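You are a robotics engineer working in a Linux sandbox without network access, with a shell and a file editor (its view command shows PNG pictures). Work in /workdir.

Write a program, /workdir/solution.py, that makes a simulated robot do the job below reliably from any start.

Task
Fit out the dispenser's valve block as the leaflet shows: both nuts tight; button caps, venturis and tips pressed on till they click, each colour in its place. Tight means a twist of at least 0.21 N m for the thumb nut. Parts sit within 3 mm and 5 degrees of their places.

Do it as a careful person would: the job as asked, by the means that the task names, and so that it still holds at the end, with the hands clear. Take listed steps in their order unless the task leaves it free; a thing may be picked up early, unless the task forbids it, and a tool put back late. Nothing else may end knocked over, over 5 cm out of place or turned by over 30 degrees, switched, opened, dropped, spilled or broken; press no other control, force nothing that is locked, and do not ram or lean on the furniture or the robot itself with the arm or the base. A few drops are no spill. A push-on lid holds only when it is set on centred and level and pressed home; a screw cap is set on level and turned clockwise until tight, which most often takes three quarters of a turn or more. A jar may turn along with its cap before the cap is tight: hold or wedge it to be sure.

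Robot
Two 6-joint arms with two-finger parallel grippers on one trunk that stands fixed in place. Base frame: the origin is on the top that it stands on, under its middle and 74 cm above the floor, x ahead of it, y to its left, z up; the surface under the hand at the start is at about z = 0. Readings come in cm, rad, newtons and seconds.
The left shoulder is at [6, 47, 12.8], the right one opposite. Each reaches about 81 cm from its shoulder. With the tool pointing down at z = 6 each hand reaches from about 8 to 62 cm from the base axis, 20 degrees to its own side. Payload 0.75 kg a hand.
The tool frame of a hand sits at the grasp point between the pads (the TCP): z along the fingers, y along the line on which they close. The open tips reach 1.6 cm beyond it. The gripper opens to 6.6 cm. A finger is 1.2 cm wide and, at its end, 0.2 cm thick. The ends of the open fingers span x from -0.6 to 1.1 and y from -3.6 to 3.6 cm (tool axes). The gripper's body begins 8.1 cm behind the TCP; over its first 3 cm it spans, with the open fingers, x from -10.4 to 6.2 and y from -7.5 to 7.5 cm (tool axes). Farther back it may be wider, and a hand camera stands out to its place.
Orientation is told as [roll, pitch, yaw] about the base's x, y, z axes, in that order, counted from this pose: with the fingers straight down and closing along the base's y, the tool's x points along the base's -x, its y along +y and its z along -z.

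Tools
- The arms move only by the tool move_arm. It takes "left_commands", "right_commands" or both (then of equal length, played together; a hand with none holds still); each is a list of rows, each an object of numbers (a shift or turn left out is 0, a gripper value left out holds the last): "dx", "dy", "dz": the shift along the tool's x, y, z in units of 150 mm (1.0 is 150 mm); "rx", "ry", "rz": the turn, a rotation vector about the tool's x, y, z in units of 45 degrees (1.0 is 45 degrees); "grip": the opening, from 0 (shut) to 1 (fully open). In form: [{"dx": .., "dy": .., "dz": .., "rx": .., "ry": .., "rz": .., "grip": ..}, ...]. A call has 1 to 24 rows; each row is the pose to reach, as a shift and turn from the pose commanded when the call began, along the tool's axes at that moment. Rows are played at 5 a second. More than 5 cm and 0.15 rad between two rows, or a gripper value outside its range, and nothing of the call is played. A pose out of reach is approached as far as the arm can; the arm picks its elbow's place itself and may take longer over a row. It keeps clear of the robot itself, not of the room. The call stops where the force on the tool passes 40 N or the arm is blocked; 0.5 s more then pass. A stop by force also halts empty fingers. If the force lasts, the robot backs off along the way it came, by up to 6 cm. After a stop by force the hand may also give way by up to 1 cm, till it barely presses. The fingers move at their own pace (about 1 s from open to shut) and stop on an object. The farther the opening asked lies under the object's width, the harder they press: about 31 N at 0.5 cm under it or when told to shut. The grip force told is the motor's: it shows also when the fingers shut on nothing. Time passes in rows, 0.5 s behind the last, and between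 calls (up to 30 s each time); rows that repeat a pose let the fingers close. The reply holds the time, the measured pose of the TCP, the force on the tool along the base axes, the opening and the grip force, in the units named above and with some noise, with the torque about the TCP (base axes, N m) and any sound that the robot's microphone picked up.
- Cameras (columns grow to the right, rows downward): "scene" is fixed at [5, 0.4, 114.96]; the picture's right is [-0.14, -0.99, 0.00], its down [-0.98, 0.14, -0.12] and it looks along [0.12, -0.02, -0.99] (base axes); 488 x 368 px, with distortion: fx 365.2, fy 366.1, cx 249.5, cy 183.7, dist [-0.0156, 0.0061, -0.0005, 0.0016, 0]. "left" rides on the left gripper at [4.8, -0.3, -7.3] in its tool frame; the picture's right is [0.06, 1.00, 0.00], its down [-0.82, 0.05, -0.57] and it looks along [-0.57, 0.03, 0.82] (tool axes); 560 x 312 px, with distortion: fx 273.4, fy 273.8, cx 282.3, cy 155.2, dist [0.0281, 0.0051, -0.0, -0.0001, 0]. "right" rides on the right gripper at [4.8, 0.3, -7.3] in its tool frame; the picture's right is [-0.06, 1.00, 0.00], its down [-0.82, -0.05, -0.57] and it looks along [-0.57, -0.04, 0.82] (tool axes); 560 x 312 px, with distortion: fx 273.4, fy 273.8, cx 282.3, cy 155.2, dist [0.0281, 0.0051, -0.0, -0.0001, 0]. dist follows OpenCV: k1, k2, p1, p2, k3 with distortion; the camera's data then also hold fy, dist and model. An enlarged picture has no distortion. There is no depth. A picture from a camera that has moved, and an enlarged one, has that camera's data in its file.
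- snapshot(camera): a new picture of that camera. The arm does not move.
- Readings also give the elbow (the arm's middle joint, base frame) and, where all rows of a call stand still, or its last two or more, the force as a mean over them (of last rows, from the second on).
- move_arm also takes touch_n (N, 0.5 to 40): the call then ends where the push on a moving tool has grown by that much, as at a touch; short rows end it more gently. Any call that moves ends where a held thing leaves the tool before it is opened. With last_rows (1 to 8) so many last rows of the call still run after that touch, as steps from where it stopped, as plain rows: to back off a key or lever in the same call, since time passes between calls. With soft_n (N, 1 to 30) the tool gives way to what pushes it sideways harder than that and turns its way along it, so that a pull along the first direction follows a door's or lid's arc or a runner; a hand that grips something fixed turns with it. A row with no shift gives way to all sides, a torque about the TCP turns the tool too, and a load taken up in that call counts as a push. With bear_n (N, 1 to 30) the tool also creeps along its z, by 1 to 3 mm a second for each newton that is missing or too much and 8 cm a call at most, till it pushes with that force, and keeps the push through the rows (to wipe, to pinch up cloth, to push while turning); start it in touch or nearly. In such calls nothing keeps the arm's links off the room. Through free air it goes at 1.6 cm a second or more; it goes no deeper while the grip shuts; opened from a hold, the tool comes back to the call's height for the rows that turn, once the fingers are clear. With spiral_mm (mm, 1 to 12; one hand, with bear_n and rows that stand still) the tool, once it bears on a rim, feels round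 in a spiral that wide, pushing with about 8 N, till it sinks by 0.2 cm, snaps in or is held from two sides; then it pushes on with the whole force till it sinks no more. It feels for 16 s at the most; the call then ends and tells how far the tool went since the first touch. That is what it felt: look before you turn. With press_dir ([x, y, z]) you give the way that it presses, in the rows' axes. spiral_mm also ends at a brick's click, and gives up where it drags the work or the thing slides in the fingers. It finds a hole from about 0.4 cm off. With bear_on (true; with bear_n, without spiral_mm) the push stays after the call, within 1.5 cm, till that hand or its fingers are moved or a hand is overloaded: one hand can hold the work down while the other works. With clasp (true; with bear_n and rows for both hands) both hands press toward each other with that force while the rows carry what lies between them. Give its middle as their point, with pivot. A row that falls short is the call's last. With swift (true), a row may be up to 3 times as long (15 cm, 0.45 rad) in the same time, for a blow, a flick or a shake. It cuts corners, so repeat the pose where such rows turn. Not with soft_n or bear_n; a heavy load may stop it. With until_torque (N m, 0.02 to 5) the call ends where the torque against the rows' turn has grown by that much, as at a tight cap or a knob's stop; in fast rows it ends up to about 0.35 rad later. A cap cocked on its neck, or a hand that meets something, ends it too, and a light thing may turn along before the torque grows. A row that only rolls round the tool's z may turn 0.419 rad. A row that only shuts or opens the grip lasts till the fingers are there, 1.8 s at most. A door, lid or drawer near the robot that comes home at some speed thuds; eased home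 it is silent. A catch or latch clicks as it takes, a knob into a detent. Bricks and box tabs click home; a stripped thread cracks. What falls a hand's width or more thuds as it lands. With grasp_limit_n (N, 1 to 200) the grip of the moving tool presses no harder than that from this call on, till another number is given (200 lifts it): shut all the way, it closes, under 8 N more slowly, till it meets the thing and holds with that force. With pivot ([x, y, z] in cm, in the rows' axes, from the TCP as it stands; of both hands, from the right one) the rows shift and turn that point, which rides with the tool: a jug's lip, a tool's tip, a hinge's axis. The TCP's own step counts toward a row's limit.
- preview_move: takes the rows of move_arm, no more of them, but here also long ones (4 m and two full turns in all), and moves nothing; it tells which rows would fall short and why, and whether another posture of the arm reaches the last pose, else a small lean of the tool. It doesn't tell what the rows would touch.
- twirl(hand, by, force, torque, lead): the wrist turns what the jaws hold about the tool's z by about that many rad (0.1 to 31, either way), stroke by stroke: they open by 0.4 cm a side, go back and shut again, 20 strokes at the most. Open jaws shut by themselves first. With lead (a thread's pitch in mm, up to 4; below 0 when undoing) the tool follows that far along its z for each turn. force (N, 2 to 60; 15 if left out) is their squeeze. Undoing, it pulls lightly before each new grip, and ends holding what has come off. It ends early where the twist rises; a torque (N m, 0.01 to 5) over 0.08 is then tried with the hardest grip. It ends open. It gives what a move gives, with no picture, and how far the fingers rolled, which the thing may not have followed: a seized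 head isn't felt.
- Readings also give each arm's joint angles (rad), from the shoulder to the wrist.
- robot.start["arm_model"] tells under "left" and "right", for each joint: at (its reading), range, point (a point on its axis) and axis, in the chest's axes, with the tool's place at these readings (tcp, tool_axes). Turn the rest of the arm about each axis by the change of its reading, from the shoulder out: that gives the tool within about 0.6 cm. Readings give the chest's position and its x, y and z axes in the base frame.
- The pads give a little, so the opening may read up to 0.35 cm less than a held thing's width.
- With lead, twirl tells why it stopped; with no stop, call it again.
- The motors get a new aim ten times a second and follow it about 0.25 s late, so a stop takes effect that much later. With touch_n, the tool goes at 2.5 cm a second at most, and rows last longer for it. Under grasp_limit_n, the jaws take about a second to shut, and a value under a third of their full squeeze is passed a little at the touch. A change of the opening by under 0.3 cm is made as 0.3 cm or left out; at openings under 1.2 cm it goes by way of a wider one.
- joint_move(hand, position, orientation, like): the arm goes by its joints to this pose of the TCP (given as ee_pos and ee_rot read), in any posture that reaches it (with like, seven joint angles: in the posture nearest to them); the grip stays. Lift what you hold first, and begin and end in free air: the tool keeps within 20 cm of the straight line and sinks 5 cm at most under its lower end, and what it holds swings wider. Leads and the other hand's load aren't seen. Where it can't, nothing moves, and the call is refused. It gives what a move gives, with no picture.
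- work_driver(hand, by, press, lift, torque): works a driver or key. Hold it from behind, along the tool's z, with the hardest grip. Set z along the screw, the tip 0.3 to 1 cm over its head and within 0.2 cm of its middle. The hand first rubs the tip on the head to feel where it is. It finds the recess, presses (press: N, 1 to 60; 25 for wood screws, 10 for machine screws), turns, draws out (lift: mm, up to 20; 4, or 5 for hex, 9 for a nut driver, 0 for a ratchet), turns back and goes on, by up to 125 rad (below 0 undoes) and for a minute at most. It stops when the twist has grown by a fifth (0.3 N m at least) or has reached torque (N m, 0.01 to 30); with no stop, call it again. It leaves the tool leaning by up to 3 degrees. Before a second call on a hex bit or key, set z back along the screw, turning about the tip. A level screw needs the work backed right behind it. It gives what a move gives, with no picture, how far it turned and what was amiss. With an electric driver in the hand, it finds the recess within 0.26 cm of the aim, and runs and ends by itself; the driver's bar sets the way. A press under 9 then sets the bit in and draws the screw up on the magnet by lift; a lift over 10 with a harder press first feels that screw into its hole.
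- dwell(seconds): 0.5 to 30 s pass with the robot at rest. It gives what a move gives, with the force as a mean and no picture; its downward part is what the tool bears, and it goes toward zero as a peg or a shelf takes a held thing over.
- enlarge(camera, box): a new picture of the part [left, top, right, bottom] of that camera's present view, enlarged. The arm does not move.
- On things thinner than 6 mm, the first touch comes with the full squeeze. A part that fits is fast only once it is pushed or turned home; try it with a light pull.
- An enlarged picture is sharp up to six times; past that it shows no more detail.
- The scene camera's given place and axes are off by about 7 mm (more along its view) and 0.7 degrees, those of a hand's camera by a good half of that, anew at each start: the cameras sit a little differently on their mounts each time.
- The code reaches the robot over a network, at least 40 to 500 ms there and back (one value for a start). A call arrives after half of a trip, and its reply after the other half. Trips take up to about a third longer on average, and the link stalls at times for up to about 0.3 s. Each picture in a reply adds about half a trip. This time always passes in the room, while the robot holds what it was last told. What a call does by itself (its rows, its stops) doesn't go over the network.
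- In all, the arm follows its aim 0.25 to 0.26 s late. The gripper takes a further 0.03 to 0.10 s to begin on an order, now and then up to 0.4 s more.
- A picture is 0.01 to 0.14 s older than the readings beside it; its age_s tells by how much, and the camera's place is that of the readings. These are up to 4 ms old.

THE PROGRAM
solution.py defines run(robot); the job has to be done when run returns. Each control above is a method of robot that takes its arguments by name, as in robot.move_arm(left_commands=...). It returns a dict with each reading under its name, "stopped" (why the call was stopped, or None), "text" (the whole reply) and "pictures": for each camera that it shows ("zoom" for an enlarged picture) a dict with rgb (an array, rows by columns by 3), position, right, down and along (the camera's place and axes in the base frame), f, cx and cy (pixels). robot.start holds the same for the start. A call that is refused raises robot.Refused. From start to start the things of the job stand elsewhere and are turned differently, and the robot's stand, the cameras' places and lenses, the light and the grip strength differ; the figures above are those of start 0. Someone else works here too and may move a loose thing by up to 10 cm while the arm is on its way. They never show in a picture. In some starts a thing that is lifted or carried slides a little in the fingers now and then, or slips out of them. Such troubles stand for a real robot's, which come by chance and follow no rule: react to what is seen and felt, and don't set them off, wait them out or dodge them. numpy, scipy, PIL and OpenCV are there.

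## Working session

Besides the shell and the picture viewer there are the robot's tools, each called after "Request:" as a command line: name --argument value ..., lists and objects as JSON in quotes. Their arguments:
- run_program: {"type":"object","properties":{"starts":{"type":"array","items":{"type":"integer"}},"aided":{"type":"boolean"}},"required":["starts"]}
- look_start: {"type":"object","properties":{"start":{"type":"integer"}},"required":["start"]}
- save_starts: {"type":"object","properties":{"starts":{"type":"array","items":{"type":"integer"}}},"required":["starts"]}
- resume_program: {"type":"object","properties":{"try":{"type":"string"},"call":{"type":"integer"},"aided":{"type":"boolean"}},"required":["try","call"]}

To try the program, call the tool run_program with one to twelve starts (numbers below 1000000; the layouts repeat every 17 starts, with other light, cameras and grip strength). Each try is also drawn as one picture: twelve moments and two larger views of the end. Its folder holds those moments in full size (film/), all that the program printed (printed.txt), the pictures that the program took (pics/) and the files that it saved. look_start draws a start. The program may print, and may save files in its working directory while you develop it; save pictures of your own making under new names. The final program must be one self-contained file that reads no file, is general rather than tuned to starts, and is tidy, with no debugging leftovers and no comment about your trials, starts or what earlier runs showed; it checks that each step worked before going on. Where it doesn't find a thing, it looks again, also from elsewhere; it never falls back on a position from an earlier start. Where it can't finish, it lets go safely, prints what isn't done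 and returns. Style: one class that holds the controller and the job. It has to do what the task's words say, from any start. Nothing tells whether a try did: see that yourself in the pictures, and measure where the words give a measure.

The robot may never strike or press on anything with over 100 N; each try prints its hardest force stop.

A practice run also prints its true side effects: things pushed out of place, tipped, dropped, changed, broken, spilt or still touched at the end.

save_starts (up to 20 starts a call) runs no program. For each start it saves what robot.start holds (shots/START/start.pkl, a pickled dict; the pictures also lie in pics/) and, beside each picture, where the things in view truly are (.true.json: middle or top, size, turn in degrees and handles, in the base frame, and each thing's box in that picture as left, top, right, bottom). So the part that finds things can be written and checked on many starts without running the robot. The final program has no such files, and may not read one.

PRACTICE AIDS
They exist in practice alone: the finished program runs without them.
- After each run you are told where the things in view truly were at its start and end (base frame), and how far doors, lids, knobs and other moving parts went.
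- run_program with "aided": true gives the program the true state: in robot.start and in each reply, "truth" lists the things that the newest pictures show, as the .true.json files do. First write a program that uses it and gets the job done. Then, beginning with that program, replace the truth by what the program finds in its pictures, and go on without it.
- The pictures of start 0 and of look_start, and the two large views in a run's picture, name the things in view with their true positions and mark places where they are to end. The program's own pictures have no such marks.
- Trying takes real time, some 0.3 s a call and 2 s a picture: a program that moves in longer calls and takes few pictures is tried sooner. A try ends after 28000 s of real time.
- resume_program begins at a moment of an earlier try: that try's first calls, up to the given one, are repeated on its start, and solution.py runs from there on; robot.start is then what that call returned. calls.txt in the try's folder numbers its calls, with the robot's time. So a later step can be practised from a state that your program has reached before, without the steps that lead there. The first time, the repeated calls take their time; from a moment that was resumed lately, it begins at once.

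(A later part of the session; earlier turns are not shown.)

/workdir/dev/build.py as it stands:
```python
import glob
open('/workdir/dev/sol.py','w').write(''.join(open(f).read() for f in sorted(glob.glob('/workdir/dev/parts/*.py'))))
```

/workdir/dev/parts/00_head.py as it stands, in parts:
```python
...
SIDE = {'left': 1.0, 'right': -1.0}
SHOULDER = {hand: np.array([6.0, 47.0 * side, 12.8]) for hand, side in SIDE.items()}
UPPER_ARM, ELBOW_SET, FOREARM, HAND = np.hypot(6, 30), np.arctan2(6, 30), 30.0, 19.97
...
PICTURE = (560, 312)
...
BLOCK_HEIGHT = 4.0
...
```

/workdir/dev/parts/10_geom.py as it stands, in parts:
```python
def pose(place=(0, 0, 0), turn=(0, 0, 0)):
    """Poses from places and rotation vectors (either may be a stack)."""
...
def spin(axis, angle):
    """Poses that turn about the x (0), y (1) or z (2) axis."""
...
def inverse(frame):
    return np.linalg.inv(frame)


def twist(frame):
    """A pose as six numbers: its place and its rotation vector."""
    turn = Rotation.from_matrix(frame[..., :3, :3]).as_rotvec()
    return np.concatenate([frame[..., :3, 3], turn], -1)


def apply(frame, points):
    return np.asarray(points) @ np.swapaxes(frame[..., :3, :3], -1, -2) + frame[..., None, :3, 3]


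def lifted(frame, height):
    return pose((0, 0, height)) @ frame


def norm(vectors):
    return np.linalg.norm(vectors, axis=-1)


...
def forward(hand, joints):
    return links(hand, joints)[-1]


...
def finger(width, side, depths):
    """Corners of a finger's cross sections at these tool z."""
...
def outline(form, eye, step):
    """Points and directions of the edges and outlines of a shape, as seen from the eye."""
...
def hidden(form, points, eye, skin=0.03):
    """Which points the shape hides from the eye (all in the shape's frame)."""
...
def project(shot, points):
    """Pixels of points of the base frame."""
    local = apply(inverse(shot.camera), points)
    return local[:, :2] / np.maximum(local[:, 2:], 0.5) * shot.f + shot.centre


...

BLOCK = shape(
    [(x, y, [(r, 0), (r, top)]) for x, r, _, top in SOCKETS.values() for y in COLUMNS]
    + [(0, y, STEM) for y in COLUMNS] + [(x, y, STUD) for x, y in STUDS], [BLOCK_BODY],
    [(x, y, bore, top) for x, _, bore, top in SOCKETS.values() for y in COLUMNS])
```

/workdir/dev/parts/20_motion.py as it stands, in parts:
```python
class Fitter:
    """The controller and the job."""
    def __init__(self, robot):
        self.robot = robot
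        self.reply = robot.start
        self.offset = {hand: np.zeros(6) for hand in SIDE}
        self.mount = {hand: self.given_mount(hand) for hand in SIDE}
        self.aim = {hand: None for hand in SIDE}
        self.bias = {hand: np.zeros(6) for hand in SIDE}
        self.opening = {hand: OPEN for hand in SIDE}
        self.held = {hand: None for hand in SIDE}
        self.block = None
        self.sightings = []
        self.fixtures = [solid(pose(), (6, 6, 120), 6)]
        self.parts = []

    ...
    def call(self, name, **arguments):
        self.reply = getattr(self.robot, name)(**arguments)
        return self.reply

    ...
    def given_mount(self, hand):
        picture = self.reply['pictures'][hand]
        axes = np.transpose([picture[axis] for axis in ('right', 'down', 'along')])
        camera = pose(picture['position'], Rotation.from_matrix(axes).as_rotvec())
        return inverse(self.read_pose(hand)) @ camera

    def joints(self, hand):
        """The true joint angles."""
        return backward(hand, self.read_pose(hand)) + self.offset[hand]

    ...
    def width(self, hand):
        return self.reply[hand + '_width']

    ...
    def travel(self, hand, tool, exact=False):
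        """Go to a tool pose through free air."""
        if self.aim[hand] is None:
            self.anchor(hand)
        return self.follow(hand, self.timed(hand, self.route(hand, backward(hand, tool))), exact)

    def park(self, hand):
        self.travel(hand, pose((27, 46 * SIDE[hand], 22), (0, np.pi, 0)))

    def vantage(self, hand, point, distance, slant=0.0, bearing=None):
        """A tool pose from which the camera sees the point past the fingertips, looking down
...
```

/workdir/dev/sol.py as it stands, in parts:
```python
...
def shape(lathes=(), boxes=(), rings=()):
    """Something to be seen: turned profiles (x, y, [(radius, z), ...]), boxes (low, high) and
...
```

Request:
run_program --starts '[0,8]'

```text
start 0: the program crashed; ended at 8 s after 5 calls; force stops 0; side effects: none; picture: runs/011_start0/film.png
truly, at the start (base frame, cm): inlet strainer middle [12.5, 28.2, 1.4], turned -7.0 degrees; inlet strainer middle [45.1, 23.9, 1.4], turned -120.0 degrees; inlet strainer middle [18.3, 11.8, 1.4], turned -115.0 degrees; inlet strainer middle [23.0, 33.2, 1.4], turned 42.0 degrees; retaining plate middle [45.8, -5.1, 1.8], turned -91.0 degrees; venturi middle [38.1, 40.4, 1.2], turned 161.0 degrees; metering tip middle [25.1, -54.0, 0.8], turned -155.0 degrees; button cap middle [29.2, -43.4, 2.7], turned 95.0 degrees; venturi middle [35.3, 13.9, 1.2], turned 70.0 degrees; metering tip middle [39.7, -25.1, 0.8], turned -40.0 degrees; button cap middle [33.6, -27.2, 1.3], turned 36.0 degrees; venturi middle [52.6, 19.2, 1.2], turned -79.0 degrees; metering tip middle [23.8, -27.8, 0.8], turned -49.0 degrees; button cap middle [29.2, -52.3, 0.9], turned 156.0 degrees; venturi middle [60.8, 25.3, 1.2], turned 63.0 degrees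; metering tip middle [26.3, -46.9, 0.8], turned -122.0 degrees
truly, at the end (base frame, cm): inlet strainer middle [12.5, 28.2, 1.4], turned -7.0 degrees; inlet strainer middle [45.1, 23.9, 1.4], turned -120.0 degrees; inlet strainer middle [18.3, 11.8, 1.4], turned -115.0 degrees; inlet strainer middle [23.0, 33.2, 1.4], turned 42.0 degrees; retaining plate middle [45.8, -5.1, 1.8], turned -91.0 degrees; venturi middle [38.1, 40.4, 1.2], turned 161.0 degrees; button cap middle [29.2, -43.4, 2.7], turned 95.0 degrees; venturi middle [35.3, 13.9, 1.2], turned 70.0 degrees; metering tip middle [39.7, -25.1, 0.8], turned -40.0 degrees; button cap middle [33.6, -27.2, 1.3], turned 36.0 degrees; venturi middle [52.6, 19.2, 1.2], turned -79.0 degrees; metering tip middle [23.8, -27.8, 0.8], turned -49.0 degrees; venturi middle [60.8, 25.3, 1.2], turned 63.0 degrees; button cap middle [53.0, -36.2, 0.9], turned 149.0 degrees; thumb nut middle [37.3, -14.7, 0.8], turned 74.0 degrees; plate rest middle [45.8, -5.1, 0.7], turned -91.0 degrees
Traceback (most recent call last):
  File "solution.py", line 17, in run
    T=s.vantage(h,np.array(pt,float),30,0 if pt[0]<40 else 0.9,None if pt[0]<40 else 0); s.travel(h,T,True); S.append(s.shoot(h))
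                                                                                                                      ~~~~~~~^^^
  File "/workdir/dev/sol.py", line 441, in shoot
    shot = SimpleNamespace(hand=hand, rgb=picture['rgb'], f=picture['f'], tool=self.tool(hand),
                                                                               ~~~~~~~~~^^^^^^
  File "/workdir/dev/sol.py", line 291, in tool
    return forward(hand, self.joints(hand))
                         ~~~~~~~~~~~^^^^^^
  File "/workdir/dev/sol.py", line 287, in joints
    return backward(hand, self.read_pose(hand)) + self.offset[hand]
                          ~~~~~~~~~~~~~~^^^^^^
  File "/workdir/dev/sol.py", line 274, in read_pose
    frame = pose(self.reply[hand + '_ee_pos'])
                 ~~~~~~~~~~^^^^^^^^^^^^^^^^^^
KeyError: 'right_ee_pos'

start 8: the program crashed; ended at 8 s after 5 calls; force stops 0; side effects: none; picture: runs/011_start8/film.png
truly, at the start (base frame, cm): inlet strainer middle [21.2, 44.0, 1.4], turned 48.0 degrees; inlet strainer middle [7.6, 11.0, 1.4], turned -123.0 degrees; inlet strainer middle [30.5, 10.4, 1.4], turned -151.0 degrees; retaining plate middle [32.2, -11.2, 1.8], turned -85.0 degrees; venturi middle [15.6, 31.6, 1.2], turned 101.0 degrees; metering tip middle [19.6, -29.3, 0.7], turned -75.0 degrees; button cap middle [30.8, -44.2, 2.7], turned -23.0 degrees; venturi middle [44.0, 43.3, 1.2], turned -154.0 degrees; metering tip middle [36.6, -35.9, 0.8], turned -107.0 degrees; button cap middle [40.2, -25.3, 0.9], turned 3.0 degrees; venturi middle [39.0, 16.6, 1.2], turned -99.0 degrees; metering tip middle [12.0, -23.9, 0.8], turned 65.0 degrees; button cap middle [23.6, -27.1, 0.9], turned -13.0 degrees; venturi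 middle [1.6, 25.6, 1.2], turned 34.0 degrees; metering tip middle [38.4, -40.2, 0.8], turned -13.0 degrees; button cap middle [13.3, -36.3, 0.9], turned 157.0 degrees
truly, at the end (base frame, cm): inlet strainer middle [21.2, 44.0, 1.4], turned 48.0 degrees; inlet strainer middle [46.5, 33.0, 1.4], turned -30.0 degrees; inlet strainer middle [7.6, 11.0, 1.4], turned -123.0 degrees; inlet strainer middle [30.5, 10.4, 1.4], turned -151.0 degrees; retaining plate middle [32.2, -11.2, 1.8], turned -85.0 degrees; venturi middle [15.6, 31.6, 1.2], turned 101.0 degrees; metering tip middle [19.6, -29.3, 0.7], turned -75.0 degrees; button cap middle [30.8, -44.2, 2.7], turned -23.0 degrees; venturi middle [44.0, 43.3, 1.2], turned -154.0 degrees; button cap middle [40.2, -25.3, 0.9], turned 3.0 degrees; venturi middle [39.0, 16.6, 1.2], turned -99.0 degrees; metering tip middle [12.0, -23.9, 0.8], turned 65.0 degrees; button cap middle [23.6, -27.1, 0.9], turned -13.0 degrees; venturi middle [1.6, 25.6, 1.2], turned 34.0 degrees; metering tip middle [38.4, -40.2, 0.8], turned -13.0 degrees; button cap middle [13.3, -36.3, 0.9], turned 157.0 degrees
Traceback (most recent call last):
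  File "solution.py", line 17, in run
    T=s.vantage(h,np.array(pt,float),30,0 if pt[0]<40 else 0.9,None if pt[0]<40 else 0); s.travel(h,T,True); S.append(s.shoot(h))
                                                                                                                      ~~~~~~~^^^
  File "/workdir/dev/sol.py", line 441, in shoot
    shot = SimpleNamespace(hand=hand, rgb=picture['rgb'], f=picture['f'], tool=self.tool(hand),
                                                                               ~~~~~~~~~^^^^^^
  File "/workdir/dev/sol.py", line 291, in tool
    return forward(hand, self.joints(hand))
                         ~~~~~~~~~~~^^^^^^
  File "/workdir/dev/sol.py", line 287, in joints
    return backward(hand, self.read_pose(hand)) + self.offset[hand]
                          ~~~~~~~~~~~~~~^^^^^^
  File "/workdir/dev/sol.py", line 274, in read_pose
    frame = pose(self.reply[hand + '_ee_pos'])
                 ~~~~~~~~~~^^^^^^^^^^^^^^^^^^
KeyError: 'right_ee_pos'
```

```bash
cd /workdir; python - <<'E'
import re
p='dev/parts/20_motion.py'; s=open(p).read()
s=s.replace("""        self.reply = getattr(self.robot, name)(**arguments)
""","""        self.reply = {**self.reply, **getattr(self.robot, name)(**arguments)}
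""")
open(p,'w').write(s)
E
python dev/build.py
```

```text
(no output)
```

Request:
run_program --starts '[0,8]'

```text
start 0: the program ran to its end; ended at 21 s after 13 calls; force stops 0; side effects: none; picture: runs/012_start0/film.png
truly, at the start (base frame, cm): inlet strainer middle [12.5, 28.2, 1.4], turned -7.0 degrees; inlet strainer middle [45.1, 23.9, 1.4], turned -120.0 degrees; inlet strainer middle [18.3, 11.8, 1.4], turned -115.0 degrees; inlet strainer middle [23.0, 33.2, 1.4], turned 42.0 degrees; retaining plate middle [45.8, -5.1, 1.8], turned -91.0 degrees; venturi middle [38.1, 40.4, 1.2], turned 161.0 degrees; metering tip middle [25.1, -54.0, 0.8], turned -155.0 degrees; button cap middle [29.2, -43.4, 2.7], turned 95.0 degrees; venturi middle [35.3, 13.9, 1.2], turned 70.0 degrees; metering tip middle [39.7, -25.1, 0.8], turned -40.0 degrees; button cap middle [33.6, -27.2, 1.3], turned 36.0 degrees; venturi middle [52.6, 19.2, 1.2], turned -79.0 degrees; metering tip middle [23.8, -27.8, 0.8], turned -49.0 degrees; button cap middle [29.2, -52.3, 0.9], turned 156.0 degrees; venturi middle [60.8, 25.3, 1.2], turned 63.0 degrees; metering tip middle [26.3, -46.9, 0.8], turned -122.0 degrees
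truly, at the end (base frame, cm): inlet strainer middle [12.5, 28.2, 1.4], turned -7.0 degrees; inlet strainer middle [45.1, 23.9, 1.4], turned -120.0 degrees; inlet strainer middle [18.3, 11.8, 1.4], turned -115.0 degrees; retaining plate middle [45.8, -5.1, 1.8], turned -91.0 degrees; venturi middle [38.1, 40.4, 1.2], turned 161.0 degrees; metering tip middle [25.1, -54.0, 0.8], turned -155.0 degrees; button cap middle [29.2, -43.4, 2.7], turned 95.0 degrees; venturi middle [35.3, 13.9, 1.2], turned 70.0 degrees; metering tip middle [39.7, -25.1, 0.8], turned -40.0 degrees; button cap middle [33.6, -27.2, 1.3], turned 36.0 degrees; venturi middle [52.6, 19.2, 1.2], turned -79.0 degrees; metering tip middle [23.8, -27.8, 0.8], turned -49.0 degrees; button cap middle [29.2, -52.3, 0.9], turned 156.0 degrees; venturi middle [60.8, 25.3, 1.2], turned 63.0 degrees; metering tip middle [26.3, -46.9, 0.8], turned -122.0 degrees; button cap middle [53.0, -36.2, 0.9], turned 149.0 degrees
[ 0.063 -0.039  0.069  0.004 -0.002  0.001] 8.0
[ 0.03   0.195 -0.042 -0.     0.     0.   ] 10.2
[ 0.093  0.079  0.043 -0.003 -0.002 -0.002] 17.7
[ 0.033  0.107  0.088 -0.004  0.002  0.001] 21.1
9.157136678695679

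start 8: the program ran to its end; ended at 20 s after 13 calls; force stops 0; side effects: none; picture: runs/012_start8/film.png
truly, at the start (base frame, cm): inlet strainer middle [21.2, 44.0, 1.4], turned 48.0 degrees; inlet strainer middle [7.6, 11.0, 1.4], turned -123.0 degrees; inlet strainer middle [30.5, 10.4, 1.4], turned -151.0 degrees; retaining plate middle [32.2, -11.2, 1.8], turned -85.0 degrees; venturi middle [15.6, 31.6, 1.2], turned 101.0 degrees; metering tip middle [19.6, -29.3, 0.7], turned -75.0 degrees; button cap middle [30.8, -44.2, 2.7], turned -23.0 degrees; venturi middle [44.0, 43.3, 1.2], turned -154.0 degrees; metering tip middle [36.6, -35.9, 0.8], turned -107.0 degrees; button cap middle [40.2, -25.3, 0.9], turned 3.0 degrees; venturi middle [39.0, 16.6, 1.2], turned -99.0 degrees; metering tip middle [12.0, -23.9, 0.8], turned 65.0 degrees; button cap middle [23.6, -27.1, 0.9], turned -13.0 degrees; venturi middle [1.6, 25.6, 1.2], turned 34.0 degrees; metering tip middle [38.4, -40.2, 0.8], turned -13.0 degrees; button cap middle [13.3, -36.3, 0.9], turned 157.0 degrees
truly, at the end (base frame, cm): inlet strainer middle [21.2, 44.0, 1.4], turned 48.0 degrees; inlet strainer middle [46.5, 33.0, 1.4], turned -30.0 degrees; inlet strainer middle [7.6, 11.0, 1.4], turned -123.0 degrees; inlet strainer middle [30.5, 10.4, 1.4], turned -151.0 degrees; retaining plate middle [32.2, -11.2, 1.8], turned -85.0 degrees; venturi middle [15.6, 31.6, 1.2], turned 101.0 degrees; metering tip middle [19.6, -29.3, 0.7], turned -75.0 degrees; button cap middle [30.8, -44.2, 2.7], turned -23.0 degrees; venturi middle [44.0, 43.3, 1.2], turned -154.0 degrees; metering tip middle [36.6, -35.9, 0.8], turned -107.0 degrees; button cap middle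 [40.2, -25.3, 0.9], turned 3.0 degrees; venturi middle [39.0, 16.6, 1.2], turned -99.0 degrees; metering tip middle [12.0, -23.9, 0.8], turned 65.0 degrees; button cap middle [23.6, -27.1, 0.9], turned -13.0 degrees; venturi middle [1.6, 25.6, 1.2], turned 34.0 degrees; metering tip middle [38.4, -40.2, 0.8], turned -13.0 degrees
[-0.056  0.053 -0.01   0.002  0.002  0.   ] 7.5
[ 0.036 -0.024 -0.142 -0.004 -0.002  0.   ] 9.5
[-0.105  0.101 -0.027 -0.001 -0.001  0.001] 16.9
[ 0.044  0.031  0.029  0.    -0.002  0.004] 20.2
8.666393280029297
```

```bash
cd /workdir; cat > dev/tools.py <<'E'
import sys,pickle,glob,time,json
sys.path.insert(0,'/workdir/dev')
from sol import *
np.set_printoptions(linewidth=200,suppress=True,precision=3)
def sheet(ims,cols,name='/workdir/tmp/a.png',size=None,labels=None):
    size=size or (ims[0].shape[1],ims[0].shape[0]); ims=[cv2.resize(np.ascontiguousarray(i),size,interpolation=cv2.INTER_AREA if i.shape[1]>size[0] else cv2.INTER_CUBIC) for i in ims]
    for k,i in enumerate(ims):
        if labels: cv2.putText(i,str(labels[k]),(3,14),0,0.45,(0,0,0),3); cv2.putText(i,str(labels[k]),(3,14),0,0.45,(255,255,0),1)
    ims+=[ims[0]*0]*(-len(ims)%cols)
    cv2.imwrite(name,np.vstack([np.hstack(ims[i:i+cols]) for i in range(0,len(ims),cols)])[...,::-1])
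def load(p): return pickle.load(open(sorted(glob.glob('/workdir/runs/'+p))[-1],'rb'))
E
python - <<'E'
import sys; sys.path.insert(0,'/workdir/dev')
from tools import *
S=load('012_start0/S.pkl')[0]; S2=load('012_start8/S.pkl')[0]
sheet([s.rgb for s in S+S2[:4]],3)
E
```

```text
(no output)
```

View /workdir/tmp/a.png

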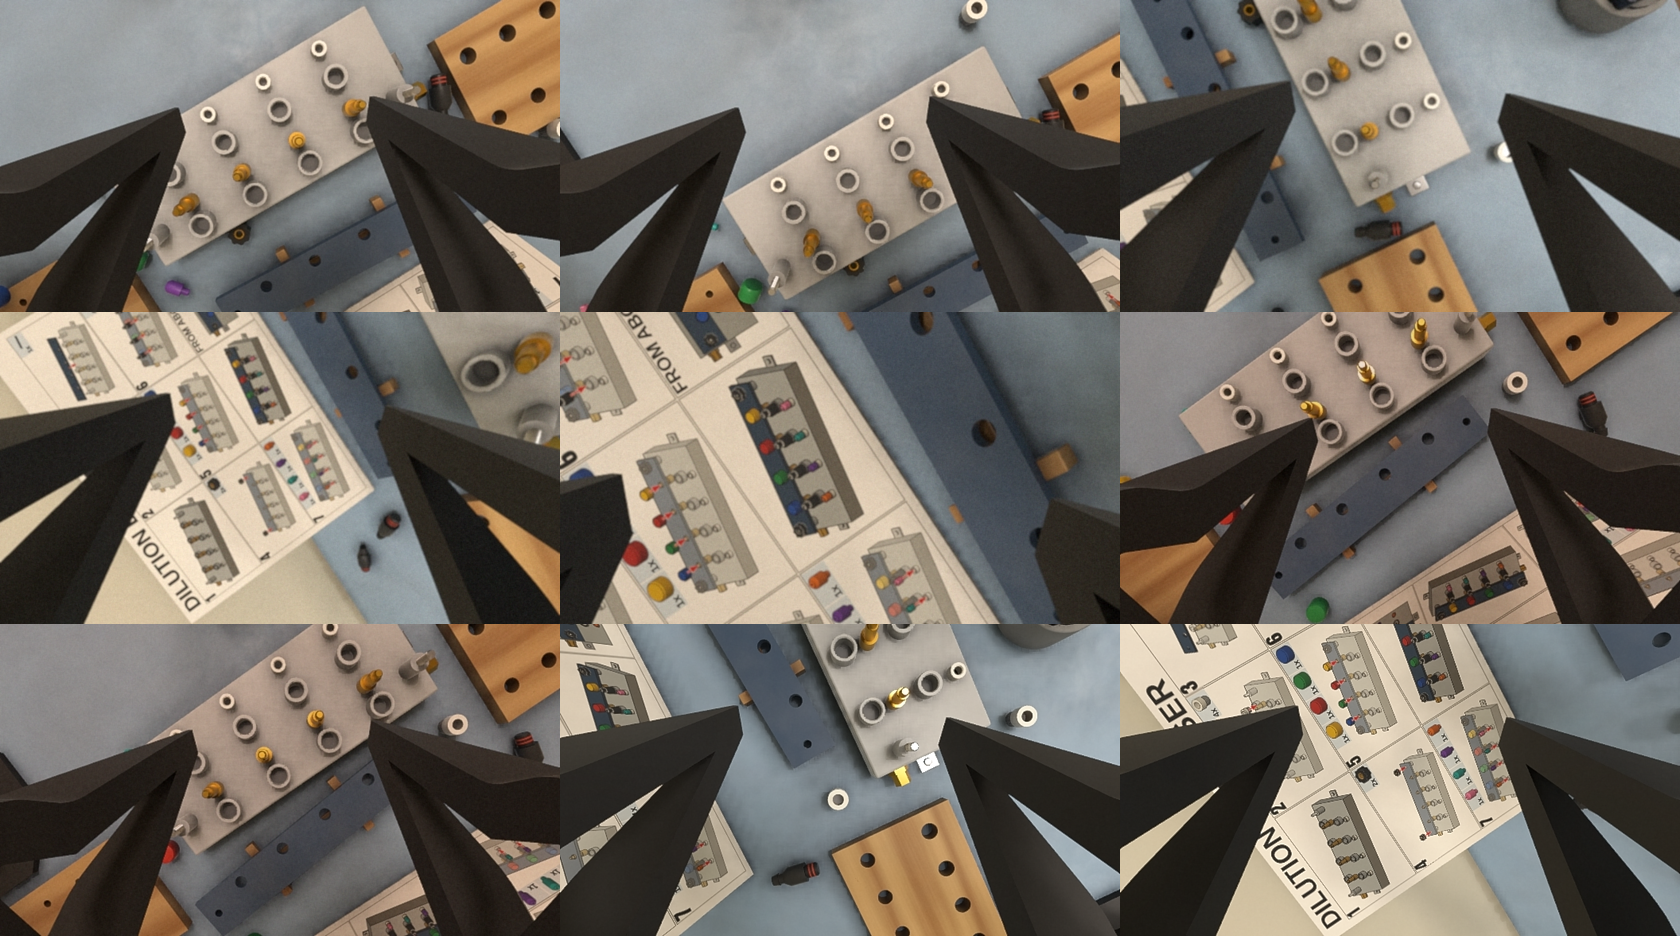

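```bash
cd /workdir; cat > dev/parts/30_see.py <<'E'
    # ---------------------------------------------------------------- seeing

    def shoot(self, hand, box=(0, 0) + PICTURE):
        """An undistorted picture, with the readings that belong to it."""
        picture = self.call('enlarge', camera=hand, box=[float(v) for v in box])['pictures']['zoom']
        shot = SimpleNamespace(hand=hand, rgb=picture['rgb'], f=picture['f'], width=self.width(hand),
                               centre=np.array([picture['cx'], picture['cy']]),
                               reading=self.joints(hand) - self.offset[hand])
        return self.develop(shot)

    def develop(self, shot):
        """Give a picture its true camera pose and mark the pixels that the fingers leave free."""
        shot.tool = forward(shot.hand, shot.reading + self.offset[shot.hand])
        shot.camera = shot.tool @ self.mount[shot.hand]
        shot.tone = cv2.GaussianBlur(np.log(shot.rgb.astype(np.float32) + 20), (0, 0), 0.8)
        shot.free = self.past_fingers(shot)
        return shot

    @staticmethod
    def past_fingers(shot):
        mask = np.ones(PICTURE[::-1], np.uint8)
        for side in (1, -1):
            corners = apply(shot.tool, finger(shot.width, side, np.array([1.63, -4.0, -4.8])))
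            hull = cv2.convexHull(project(shot, corners).round().astype(np.int32))
            cv2.fillPoly(mask, [hull], 0)
            cv2.polylines(mask, [hull], True, 0, int(shot.f / 60) + 3)
        return mask > 0

    @staticmethod
    def edges(shot, form, frame, others=(), spacing=5):
        """The edge points of a shape that the picture should show: places, pixels and normals."""
        eye = shot.camera[:3, 3]
        local_eye = apply(inverse(frame), [eye])[0]
        local, ways = outline(form, local_eye, spacing * norm(local_eye) / shot.f)
        points = apply(frame, local)
        pixels = project(shot, points)
        seen = ((pixels > 3) & (pixels < np.subtract(PICTURE, 4))).all(1)
        seen &= apply(inverse(shot.camera), points)[:, 2] > 2
        seen[seen] = shot.free[pixels[seen, 1].astype(int), pixels[seen, 0].astype(int)]
        for body, place in [(form, frame), *others]:
            back = inverse(place)
            seen[seen] = ~hidden(body, apply(back, points[seen]), apply(back, [eye])[0])
        along = project(shot, points[seen] + 0.01 * ways[seen] @ frame[:3, :3].T) - pixels[seen]
        normals = along[:, ::-1] * (1, -1) / (norm(along)[:, None] + 1e-12)
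        return points[seen], pixels[seen], normals

    @staticmethod
    def nearest_edge(shot, pixels, normals, scale):
        """How far along each normal the likeliest edge lies, and how clear it is (0 to 1)."""
        reach = int(2 * scale) + 2
        steps = np.arange(-reach - 1, reach + 2)
        strip = 0
        for aside in (-1.5, 0, 1.5):
            at = (pixels + aside * normals[:, ::-1] * (1, -1))[:, None] + normals[:, None] * steps[:, None]
            strip = strip + cv2.remap(shot.tone, at.astype(np.float32), None, cv2.INTER_LINEAR,
                                      borderMode=cv2.BORDER_REPLICATE) / 3
        slope = norm(strip[:, 2:] - strip[:, :-2])
        before, here, after, steps = slope[:, :-2], slope[:, 1:-1], slope[:, 2:], steps[2:-2]
        merit = ((here > before) & (here >= after)) * here / (here + 0.15)
        pick = np.arange(len(slope)), (merit * np.exp(-(steps / scale) ** 2 / 2.9)).argmax(1)
        before, here, after = before[pick], here[pick], after[pick]
        offset = steps[pick[1]] + (before - after) / np.minimum(2 * (before - 2 * here + after), -1e-6)
        found = merit[pick] > 0
        return np.where(found, offset, 0), found * here ** 2 / (here ** 2 + 0.04 ** 2)

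    def fit(self, shots, form, frame, spread, axes=None, scales=(5, 3.5, 2.5, 1.7, 1.2, 1), others=()):
        """Move a shape till its edges lie on those of the pictures.  `spread` tells how far it may
        shift along and turn about `axes`; the score is the share of its edges that were found."""
        axes = pose(frame[:3, 3]) if axes is None else axes
        state, prior = np.zeros(6), np.diag(1 / np.square(spread))
        result = SimpleNamespace(frame=frame, score=0.0, count=0, information=prior)
        for scale in scales:
            rows = []
            for shot in shots:
                points, pixels, normals = self.edges(shot, form, result.frame, others)
                if len(points):
                    seen = apply(inverse(shot.camera), points)
                    pull = np.c_[normals, -(normals * seen[:, :2]).sum(1) / seen[:, 2]]
                    pull = pull * shot.f / seen[:, 2:] @ shot.camera[:3, :3].T @ axes[:3, :3]
                    lever = apply(inverse(axes), points) - state[:3]
                    rows.append(np.c_[pull, np.cross(lever, pull),
                                      np.transpose(self.nearest_edge(shot, pixels, normals, scale))])
            if sum(map(len, rows)) < 12:
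                return result
            slopes, offsets, clear = np.split(np.vstack(rows), [6, 7], axis=1)
            step = np.zeros(6)
            for _ in range(6):
                misses = offsets - slopes @ step[:, None]
                weighted = slopes * clear / (1 + (2 * misses / scale) ** 2) ** 2 / scale ** 2
                information = weighted.T @ slopes + prior
                step = np.linalg.solve(information, weighted.T @ offsets[:, 0] - prior @ state)
            state = twist(pose(state[:3] + step[:3], step[3:]) @ pose(turn=state[3:]))
            result = SimpleNamespace(frame=axes @ pose(state[:3], state[3:]) @ inverse(axes) @ frame,
                                     score=np.mean(clear * (np.abs(misses) < scale)),
                                     count=len(slopes), information=information)
        return result

    @staticmethod
    def from_above(shot, image, corner, size, cell, height):
        """Lay a picture onto a level grid (rows along y, columns along x); unseen cells are 0."""
        grid = pose((*corner, height)) @ np.diag([cell, cell, 1, 1])
        lens = np.array([[shot.f, 0, shot.centre[0]], [0, shot.f, shot.centre[1]], [0, 0, 1]])
        warp = lens @ (inverse(shot.camera) @ grid)[:3, [0, 1, 3]]
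        flat = cv2.warpPerspective(np.float32(image), warp, size,
                                   flags=cv2.INTER_LINEAR | cv2.WARP_INVERSE_MAP)
        columns, rows = np.meshgrid(np.arange(size[0]), np.arange(size[1]))
        flat[warp[2, 0] * columns + warp[2, 1] * rows + warp[2, 2] < 2] = 0
        return flat

    def search(self, shot, form, guess, level, span, turns=(0,), rises=(0,), others=()):
        """Likely poses of a large shape, up to `span` from a guess, by the run of its edges."""
        cell, half = 0.15, 140
        slack = int(span / cell)
        corner, size = guess[:2, 3] - (half + slack) * cell, (2 * (half + slack),) * 2
        tone = self.from_above(shot, shot.tone, corner, size, cell, level)
        free = cv2.erode(self.from_above(shot, shot.free, corner, size, cell, level), np.ones((5, 5)))
        gx, gy = (cv2.Sobel(tone, cv2.CV_32F, *order) / 4 for order in ((1, 0), (0, 1)))
        xx, xy, yy = (gx * gx).sum(2), (gx * gy).sum(2), (gy * gy).sum(2)
        field = np.dstack([xx - yy, 2 * xy]) * ((free > 0.99) / (xx + yy + 0.08 ** 2))[..., None]
        field = cv2.GaussianBlur(field.astype(np.float32), (0, 0), 1.5)
        eye, found = shot.camera[:3, 3], []
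        for turn, rise in itertools.product(turns, rises):
            frame = lifted(guess, rise) @ spin(2, turn)
            local_eye = apply(inverse(frame), [eye])[0]
            local, ways = outline(form, local_eye, 0.4)
            seen = ~hidden(form, local, local_eye)
            flat = [eye[:2] + (points - eye)[:, :2] * (level - eye[2]) / (points - eye)[:, 2:]
                    for points in (apply(frame, local[seen] + k * ways[seen]) for k in (0, 0.01))]
            angle = 2 * np.arctan2(*(flat[1] - flat[0]).T[::-1])
            cells = np.clip(((flat[0] - guess[:2, 3]) / cell).round().astype(int) + half, 0, 2 * half - 1)
            pattern = np.zeros((2 * half, 2 * half, 2), np.float32)
            pattern[cells[:, 1], cells[:, 0]] = -np.c_[np.cos(angle), np.sin(angle)]
            match = cv2.matchTemplate(field, pattern, cv2.TM_CCORR)
            for _ in range(3):
                _, best, _, at = cv2.minMaxLoc(match)
                found.append((best, pose((*(np.array(at) - slack) * cell, 0)) @ frame))
                cv2.circle(match, at, int(2 / cell), 0, -1)
        return [frame for _, frame in sorted(found, key=lambda item: -item[0])]

    # ---------------------------------------------------------------- calibration

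    def find_block(self, shot, guess, span, turns=(0,), rises=(0,), tries=2):
        """The block's pose as this picture alone gives it, or None."""
        guesses = self.search(shot, BLOCK, guess, BLOCK_HEIGHT + 1, span, turns, rises)[:tries]
        fits = [self.fit([shot], BLOCK, frame, (3, 3, 3, 0.1, 0.1, 0.1), scales=(6, 4, 3, 2, 1.5, 1, 1))
                for frame in guesses]
        best = max(fits, key=lambda found: (found.score - 0.4) * found.count)
        return best if best.score > 0.55 and best.count > 150 else None

    def note(self, shot, found):
        """Keep a sighting of the block: its pose in the camera's frame and how sure that is."""
        lever = np.eye(6)
        lever[:3, 3:] = np.cross(np.eye(3), shot.camera[:3, 3] - found.frame[:3, 3]).T
        doubt = lever @ np.linalg.inv(found.information) @ lever.T * 2
        doubt += np.diag(np.square([0.03, 0.03, 0.03, 0.001, 0.001, 0.001]))
        self.sightings.append((shot.hand, shot.reading, inverse(found.frame) @ shot.camera,
                               np.linalg.inv(np.linalg.cholesky(doubt))))

    def calibrate(self):
        """Joint offsets, camera mounts and the block's pose that explain all sightings best."""
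        def unpack(x):
            return (pose((x[0], x[1], x[2]), (0, 0, x[3])), dict(zip(SIDE, x[4:16].reshape(2, 6))),
                    {hand: self.given[hand] @ pose(*part)
                     for hand, part in zip(SIDE, x[16:].reshape(2, 2, 3))})

        def misses(x):
            block, offset, mount = unpack(x)
            out = [(x - usual) / spread]
            for hand in {sighting[0] for sighting in self.sightings}:
                readings, seen, whiten = map(np.array, zip(*[
                    sighting[1:] for sighting in self.sightings if sighting[0] == hand]))
                seen, meant = block @ seen, forward(hand, readings + offset[hand]) @ mount[hand]
                miss = np.c_[(meant - seen)[:, :3, 3], twist(meant @ inverse(seen))[:, 3:]]
                miss = np.einsum('nij,nj->ni', whiten, miss)
                out.append((miss / (1 + (norm(miss)[:, None] / 6) ** 2) ** 0.25).ravel())
            return np.concatenate(out)

        usual = np.r_[self.block[:2, 3], BLOCK_HEIGHT, twist(self.block)[5], np.zeros(24)]
        spread = np.r_[50, 50, 0.1, 1, [0.012, 0.012, 0.012, 0.04, 0.04, 0.04] * 2,
                       [0.4, 0.4, 0.4, 0.007, 0.007, 0.007] * 2]
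        self.block, self.offset, self.mount = unpack(least_squares(misses, usual, x_scale=spread).x)

    def learn(self, hand):
        """Look at the block from many sides, to learn where it is and how this arm truly stands."""
        side = SIDE[hand]
        views = [(0, 26, 0, None), (4, 22, 0.25, 0), (6, 19, 0.3, -1), (6, 17, 0.4, -2), (2, 18, 0.7, -1.4),
                 (8, 17, 0.6, 0), (9, 17, 0.2, 1), (9, 18, 0.4, 2.2), (10, 17, 0.5, 3.1), (-3, 19, 0.5, -1.2),
                 (10, 15, 0.1, 0.5)]
        seen = 0
        for along, distance, slant, bearing in views:
            middle = apply(self.block, [(-2, along * side, 1)])[0]
            tool = self.vantage(hand, middle, distance, slant, bearing and bearing * side)
            if tool is None or not self.travel(hand, tool, exact=True):
                continue
            shot = self.shoot(hand)
            found = self.find_block(shot, self.block, 4.5 if seen == 0 else 3,
                                    *[((-0.06, 0, 0.06), (-1, 0, 1), 4), ()][seen > 3])
            if found is not None:
                self.note(shot, found)
                self.calibrate()
                seen += 1
        return seen >= 6

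    def locate_block(self):
        """Look over the middle of the table till the block shows."""
        for hand, place in (('right', (26, -4)), ('right', (18, -6)), ('right', (34, -10)),
                            ('left', (24, 8)), ('left', (32, 12))):
            self.make_way(hand)
            self.travel(hand, self.vantage(hand, np.array([*place, 4.0]), 30), exact=True)
            shot = self.shoot(hand)
            found = self.find_block(shot, pose((*place, BLOCK_HEIGHT)), 18, np.arange(-0.42, 0.43, 0.06),
                                    (-1.2, 0, 1.2), 8)
            if found is not None and found.count > 400:
                self.block = found.frame
                self.note(shot, found)
                self.calibrate()
                return True
        return False

    def make_way(self, hand):
        """Take the other arm to its own side."""
        other = OTHER[hand]
        if norm(self.tool(other)[:3, 3] - PARK[other][:3, 3]) > 3:
            self.travel(other, PARK[other])

E
python - <<'E'
p='dev/parts/20_motion.py'; s=open(p).read()
s=s.replace("""        self.mount = {hand: self.given_mount(hand) for hand in SIDE}
""","""        self.given = {hand: self.given_mount(hand) for hand in SIDE}
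        self.mount = dict(self.given)
""")
s=s.replace("""    def park(self, hand):
        self.travel(hand, pose((27, 46 * SIDE[hand], 22), (0, np.pi, 0)))

""","")
open(p,'w').write(s)
p='dev/parts/00_head.py'; s=open(p).read()
s=s.replace("SHOULDER = {","OTHER = {'left': 'right', 'right': 'left'}\nSHOULDER = {")
open(p,'w').write(s)
p='dev/parts/10_geom.py'; s=open(p).read()
s=s.replace("BLOCK = shape(","PARK = {hand: pose((27, 46 * side, 22), (0, np.pi, 0)) for hand, side in SIDE.items()}\nBLOCK = shape(")
open(p,'w').write(s)
E
cat >> dev/tools.py <<'E'
def bare(offset=None,mount=None):
    s=Fitter.__new__(Fitter); s.offset=offset or {h:np.zeros(6) for h in SIDE}; s.mount=mount; s.sightings=[]; s.parts=[]; s.fixtures=[]; return s
def overlay(shot,items,z=1,mask=True):
    im=cv2.resize(shot.rgb,None,fx=z,fy=z,interpolation=cv2.INTER_CUBIC).copy()
    if mask: cv2.drawContours(im,[((c+.5)*z).astype(int) for c in cv2.findContours(shot.free.astype(np.uint8),cv2.RETR_LIST,cv2.CHAIN_APPROX_NONE)[0]],-1,(255,0,255),1)
    for form,T in items:
        for u in Fitter.edges(shot,form,T)[1]:
            u=((u+.5)*z-.5).round().astype(int); im[u[1]:u[1]+1+(z>1),u[0]:u[0]+1+(z>1)]=(0,255,0)
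    return im
E
python dev/build.py; python - <<'E'
import sys; sys.path.insert(0,'/workdir/dev')
from tools import *
ims=[]
for st in (0,8):
    S=load(f'012_start{st}/S.pkl')[0]
    for sh,pl in zip(S[:3],((27,-4),(20,-8),(27,4))):
        s=bare(mount={sh.hand:inverse(sh.tool)@sh.camera}); s.develop(sh); t=time.time()
        G=s.search(sh,BLOCK,pose((*pl,4)),5,18,np.arange(-0.42, 0.43, 0.06),(-1.2,0,1.2))[:8]; t1=time.time()
        F=[s.fit([sh], BLOCK, g, (3, 3, 3, 0.1, 0.1, 0.1), scales=(6, 4, 3, 2, 1.5, 1, 1)) for g in G]
        print(st,round(t1-t,1),round(time.time()-t1,1),[(round(float(f.score),2),f.count) for f in F])
        b=max(F,key=lambda f:(f.score-.4)*f.count); print(twist(b.frame)); ims.append(overlay(sh,[(BLOCK,b.frame)]))
sheet(ims,3)
E
```

```text
0 2.0 0.5 [(0.81, 636), (0.81, 636), (0.59, 766), (0.49, 633), (0.81, 636), (0.6, 763), (0.6, 765), (0.73, 485)]
[30.448 -7.994  4.078 -0.041  0.009 -0.046]
0 1.2 0.5 [(0.83, 610), (0.84, 609), (0.71, 653), (0.84, 610), (0.85, 657), (0.51, 689), (0.79, 654), (0.84, 610)]
[30.551 -8.399  3.741 -0.041  0.023 -0.044]
0 0.9 0.5 [(0.59, 679), (0.79, 473), (0.79, 473), (0.59, 679), (0.79, 472), (0.79, 473), (0.59, 680), (0.36, 673)]
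[30.716 -5.121  4.364  0.042  0.001 -0.022]
8 1.0 0.4 [(0.82, 576), (0.82, 576), (0.75, 529), (0.75, 529), (0.76, 529), (0.82, 576), (0.82, 576), (0.75, 529)]
[21.203 -7.884  3.343 -0.029 -0.005  0.03 ]
8 1.0 0.5 [(0.81, 710), (0.82, 710), (0.82, 710), (0.81, 710), (0.69, 656), (0.73, 573), (0.69, 656), (0.73, 573)]
[21.027 -7.689  3.061 -0.028 -0.     0.03 ]
8 1.0 0.9 [(0.6, 485), (0.6, 485), (0.65, 433), (0.61, 485), (0.6, 485), (0.65, 433), (0.65, 433), (0.26, 744)]
[20.748  0.576  4.526  0.009 -0.021 -0.028]
```

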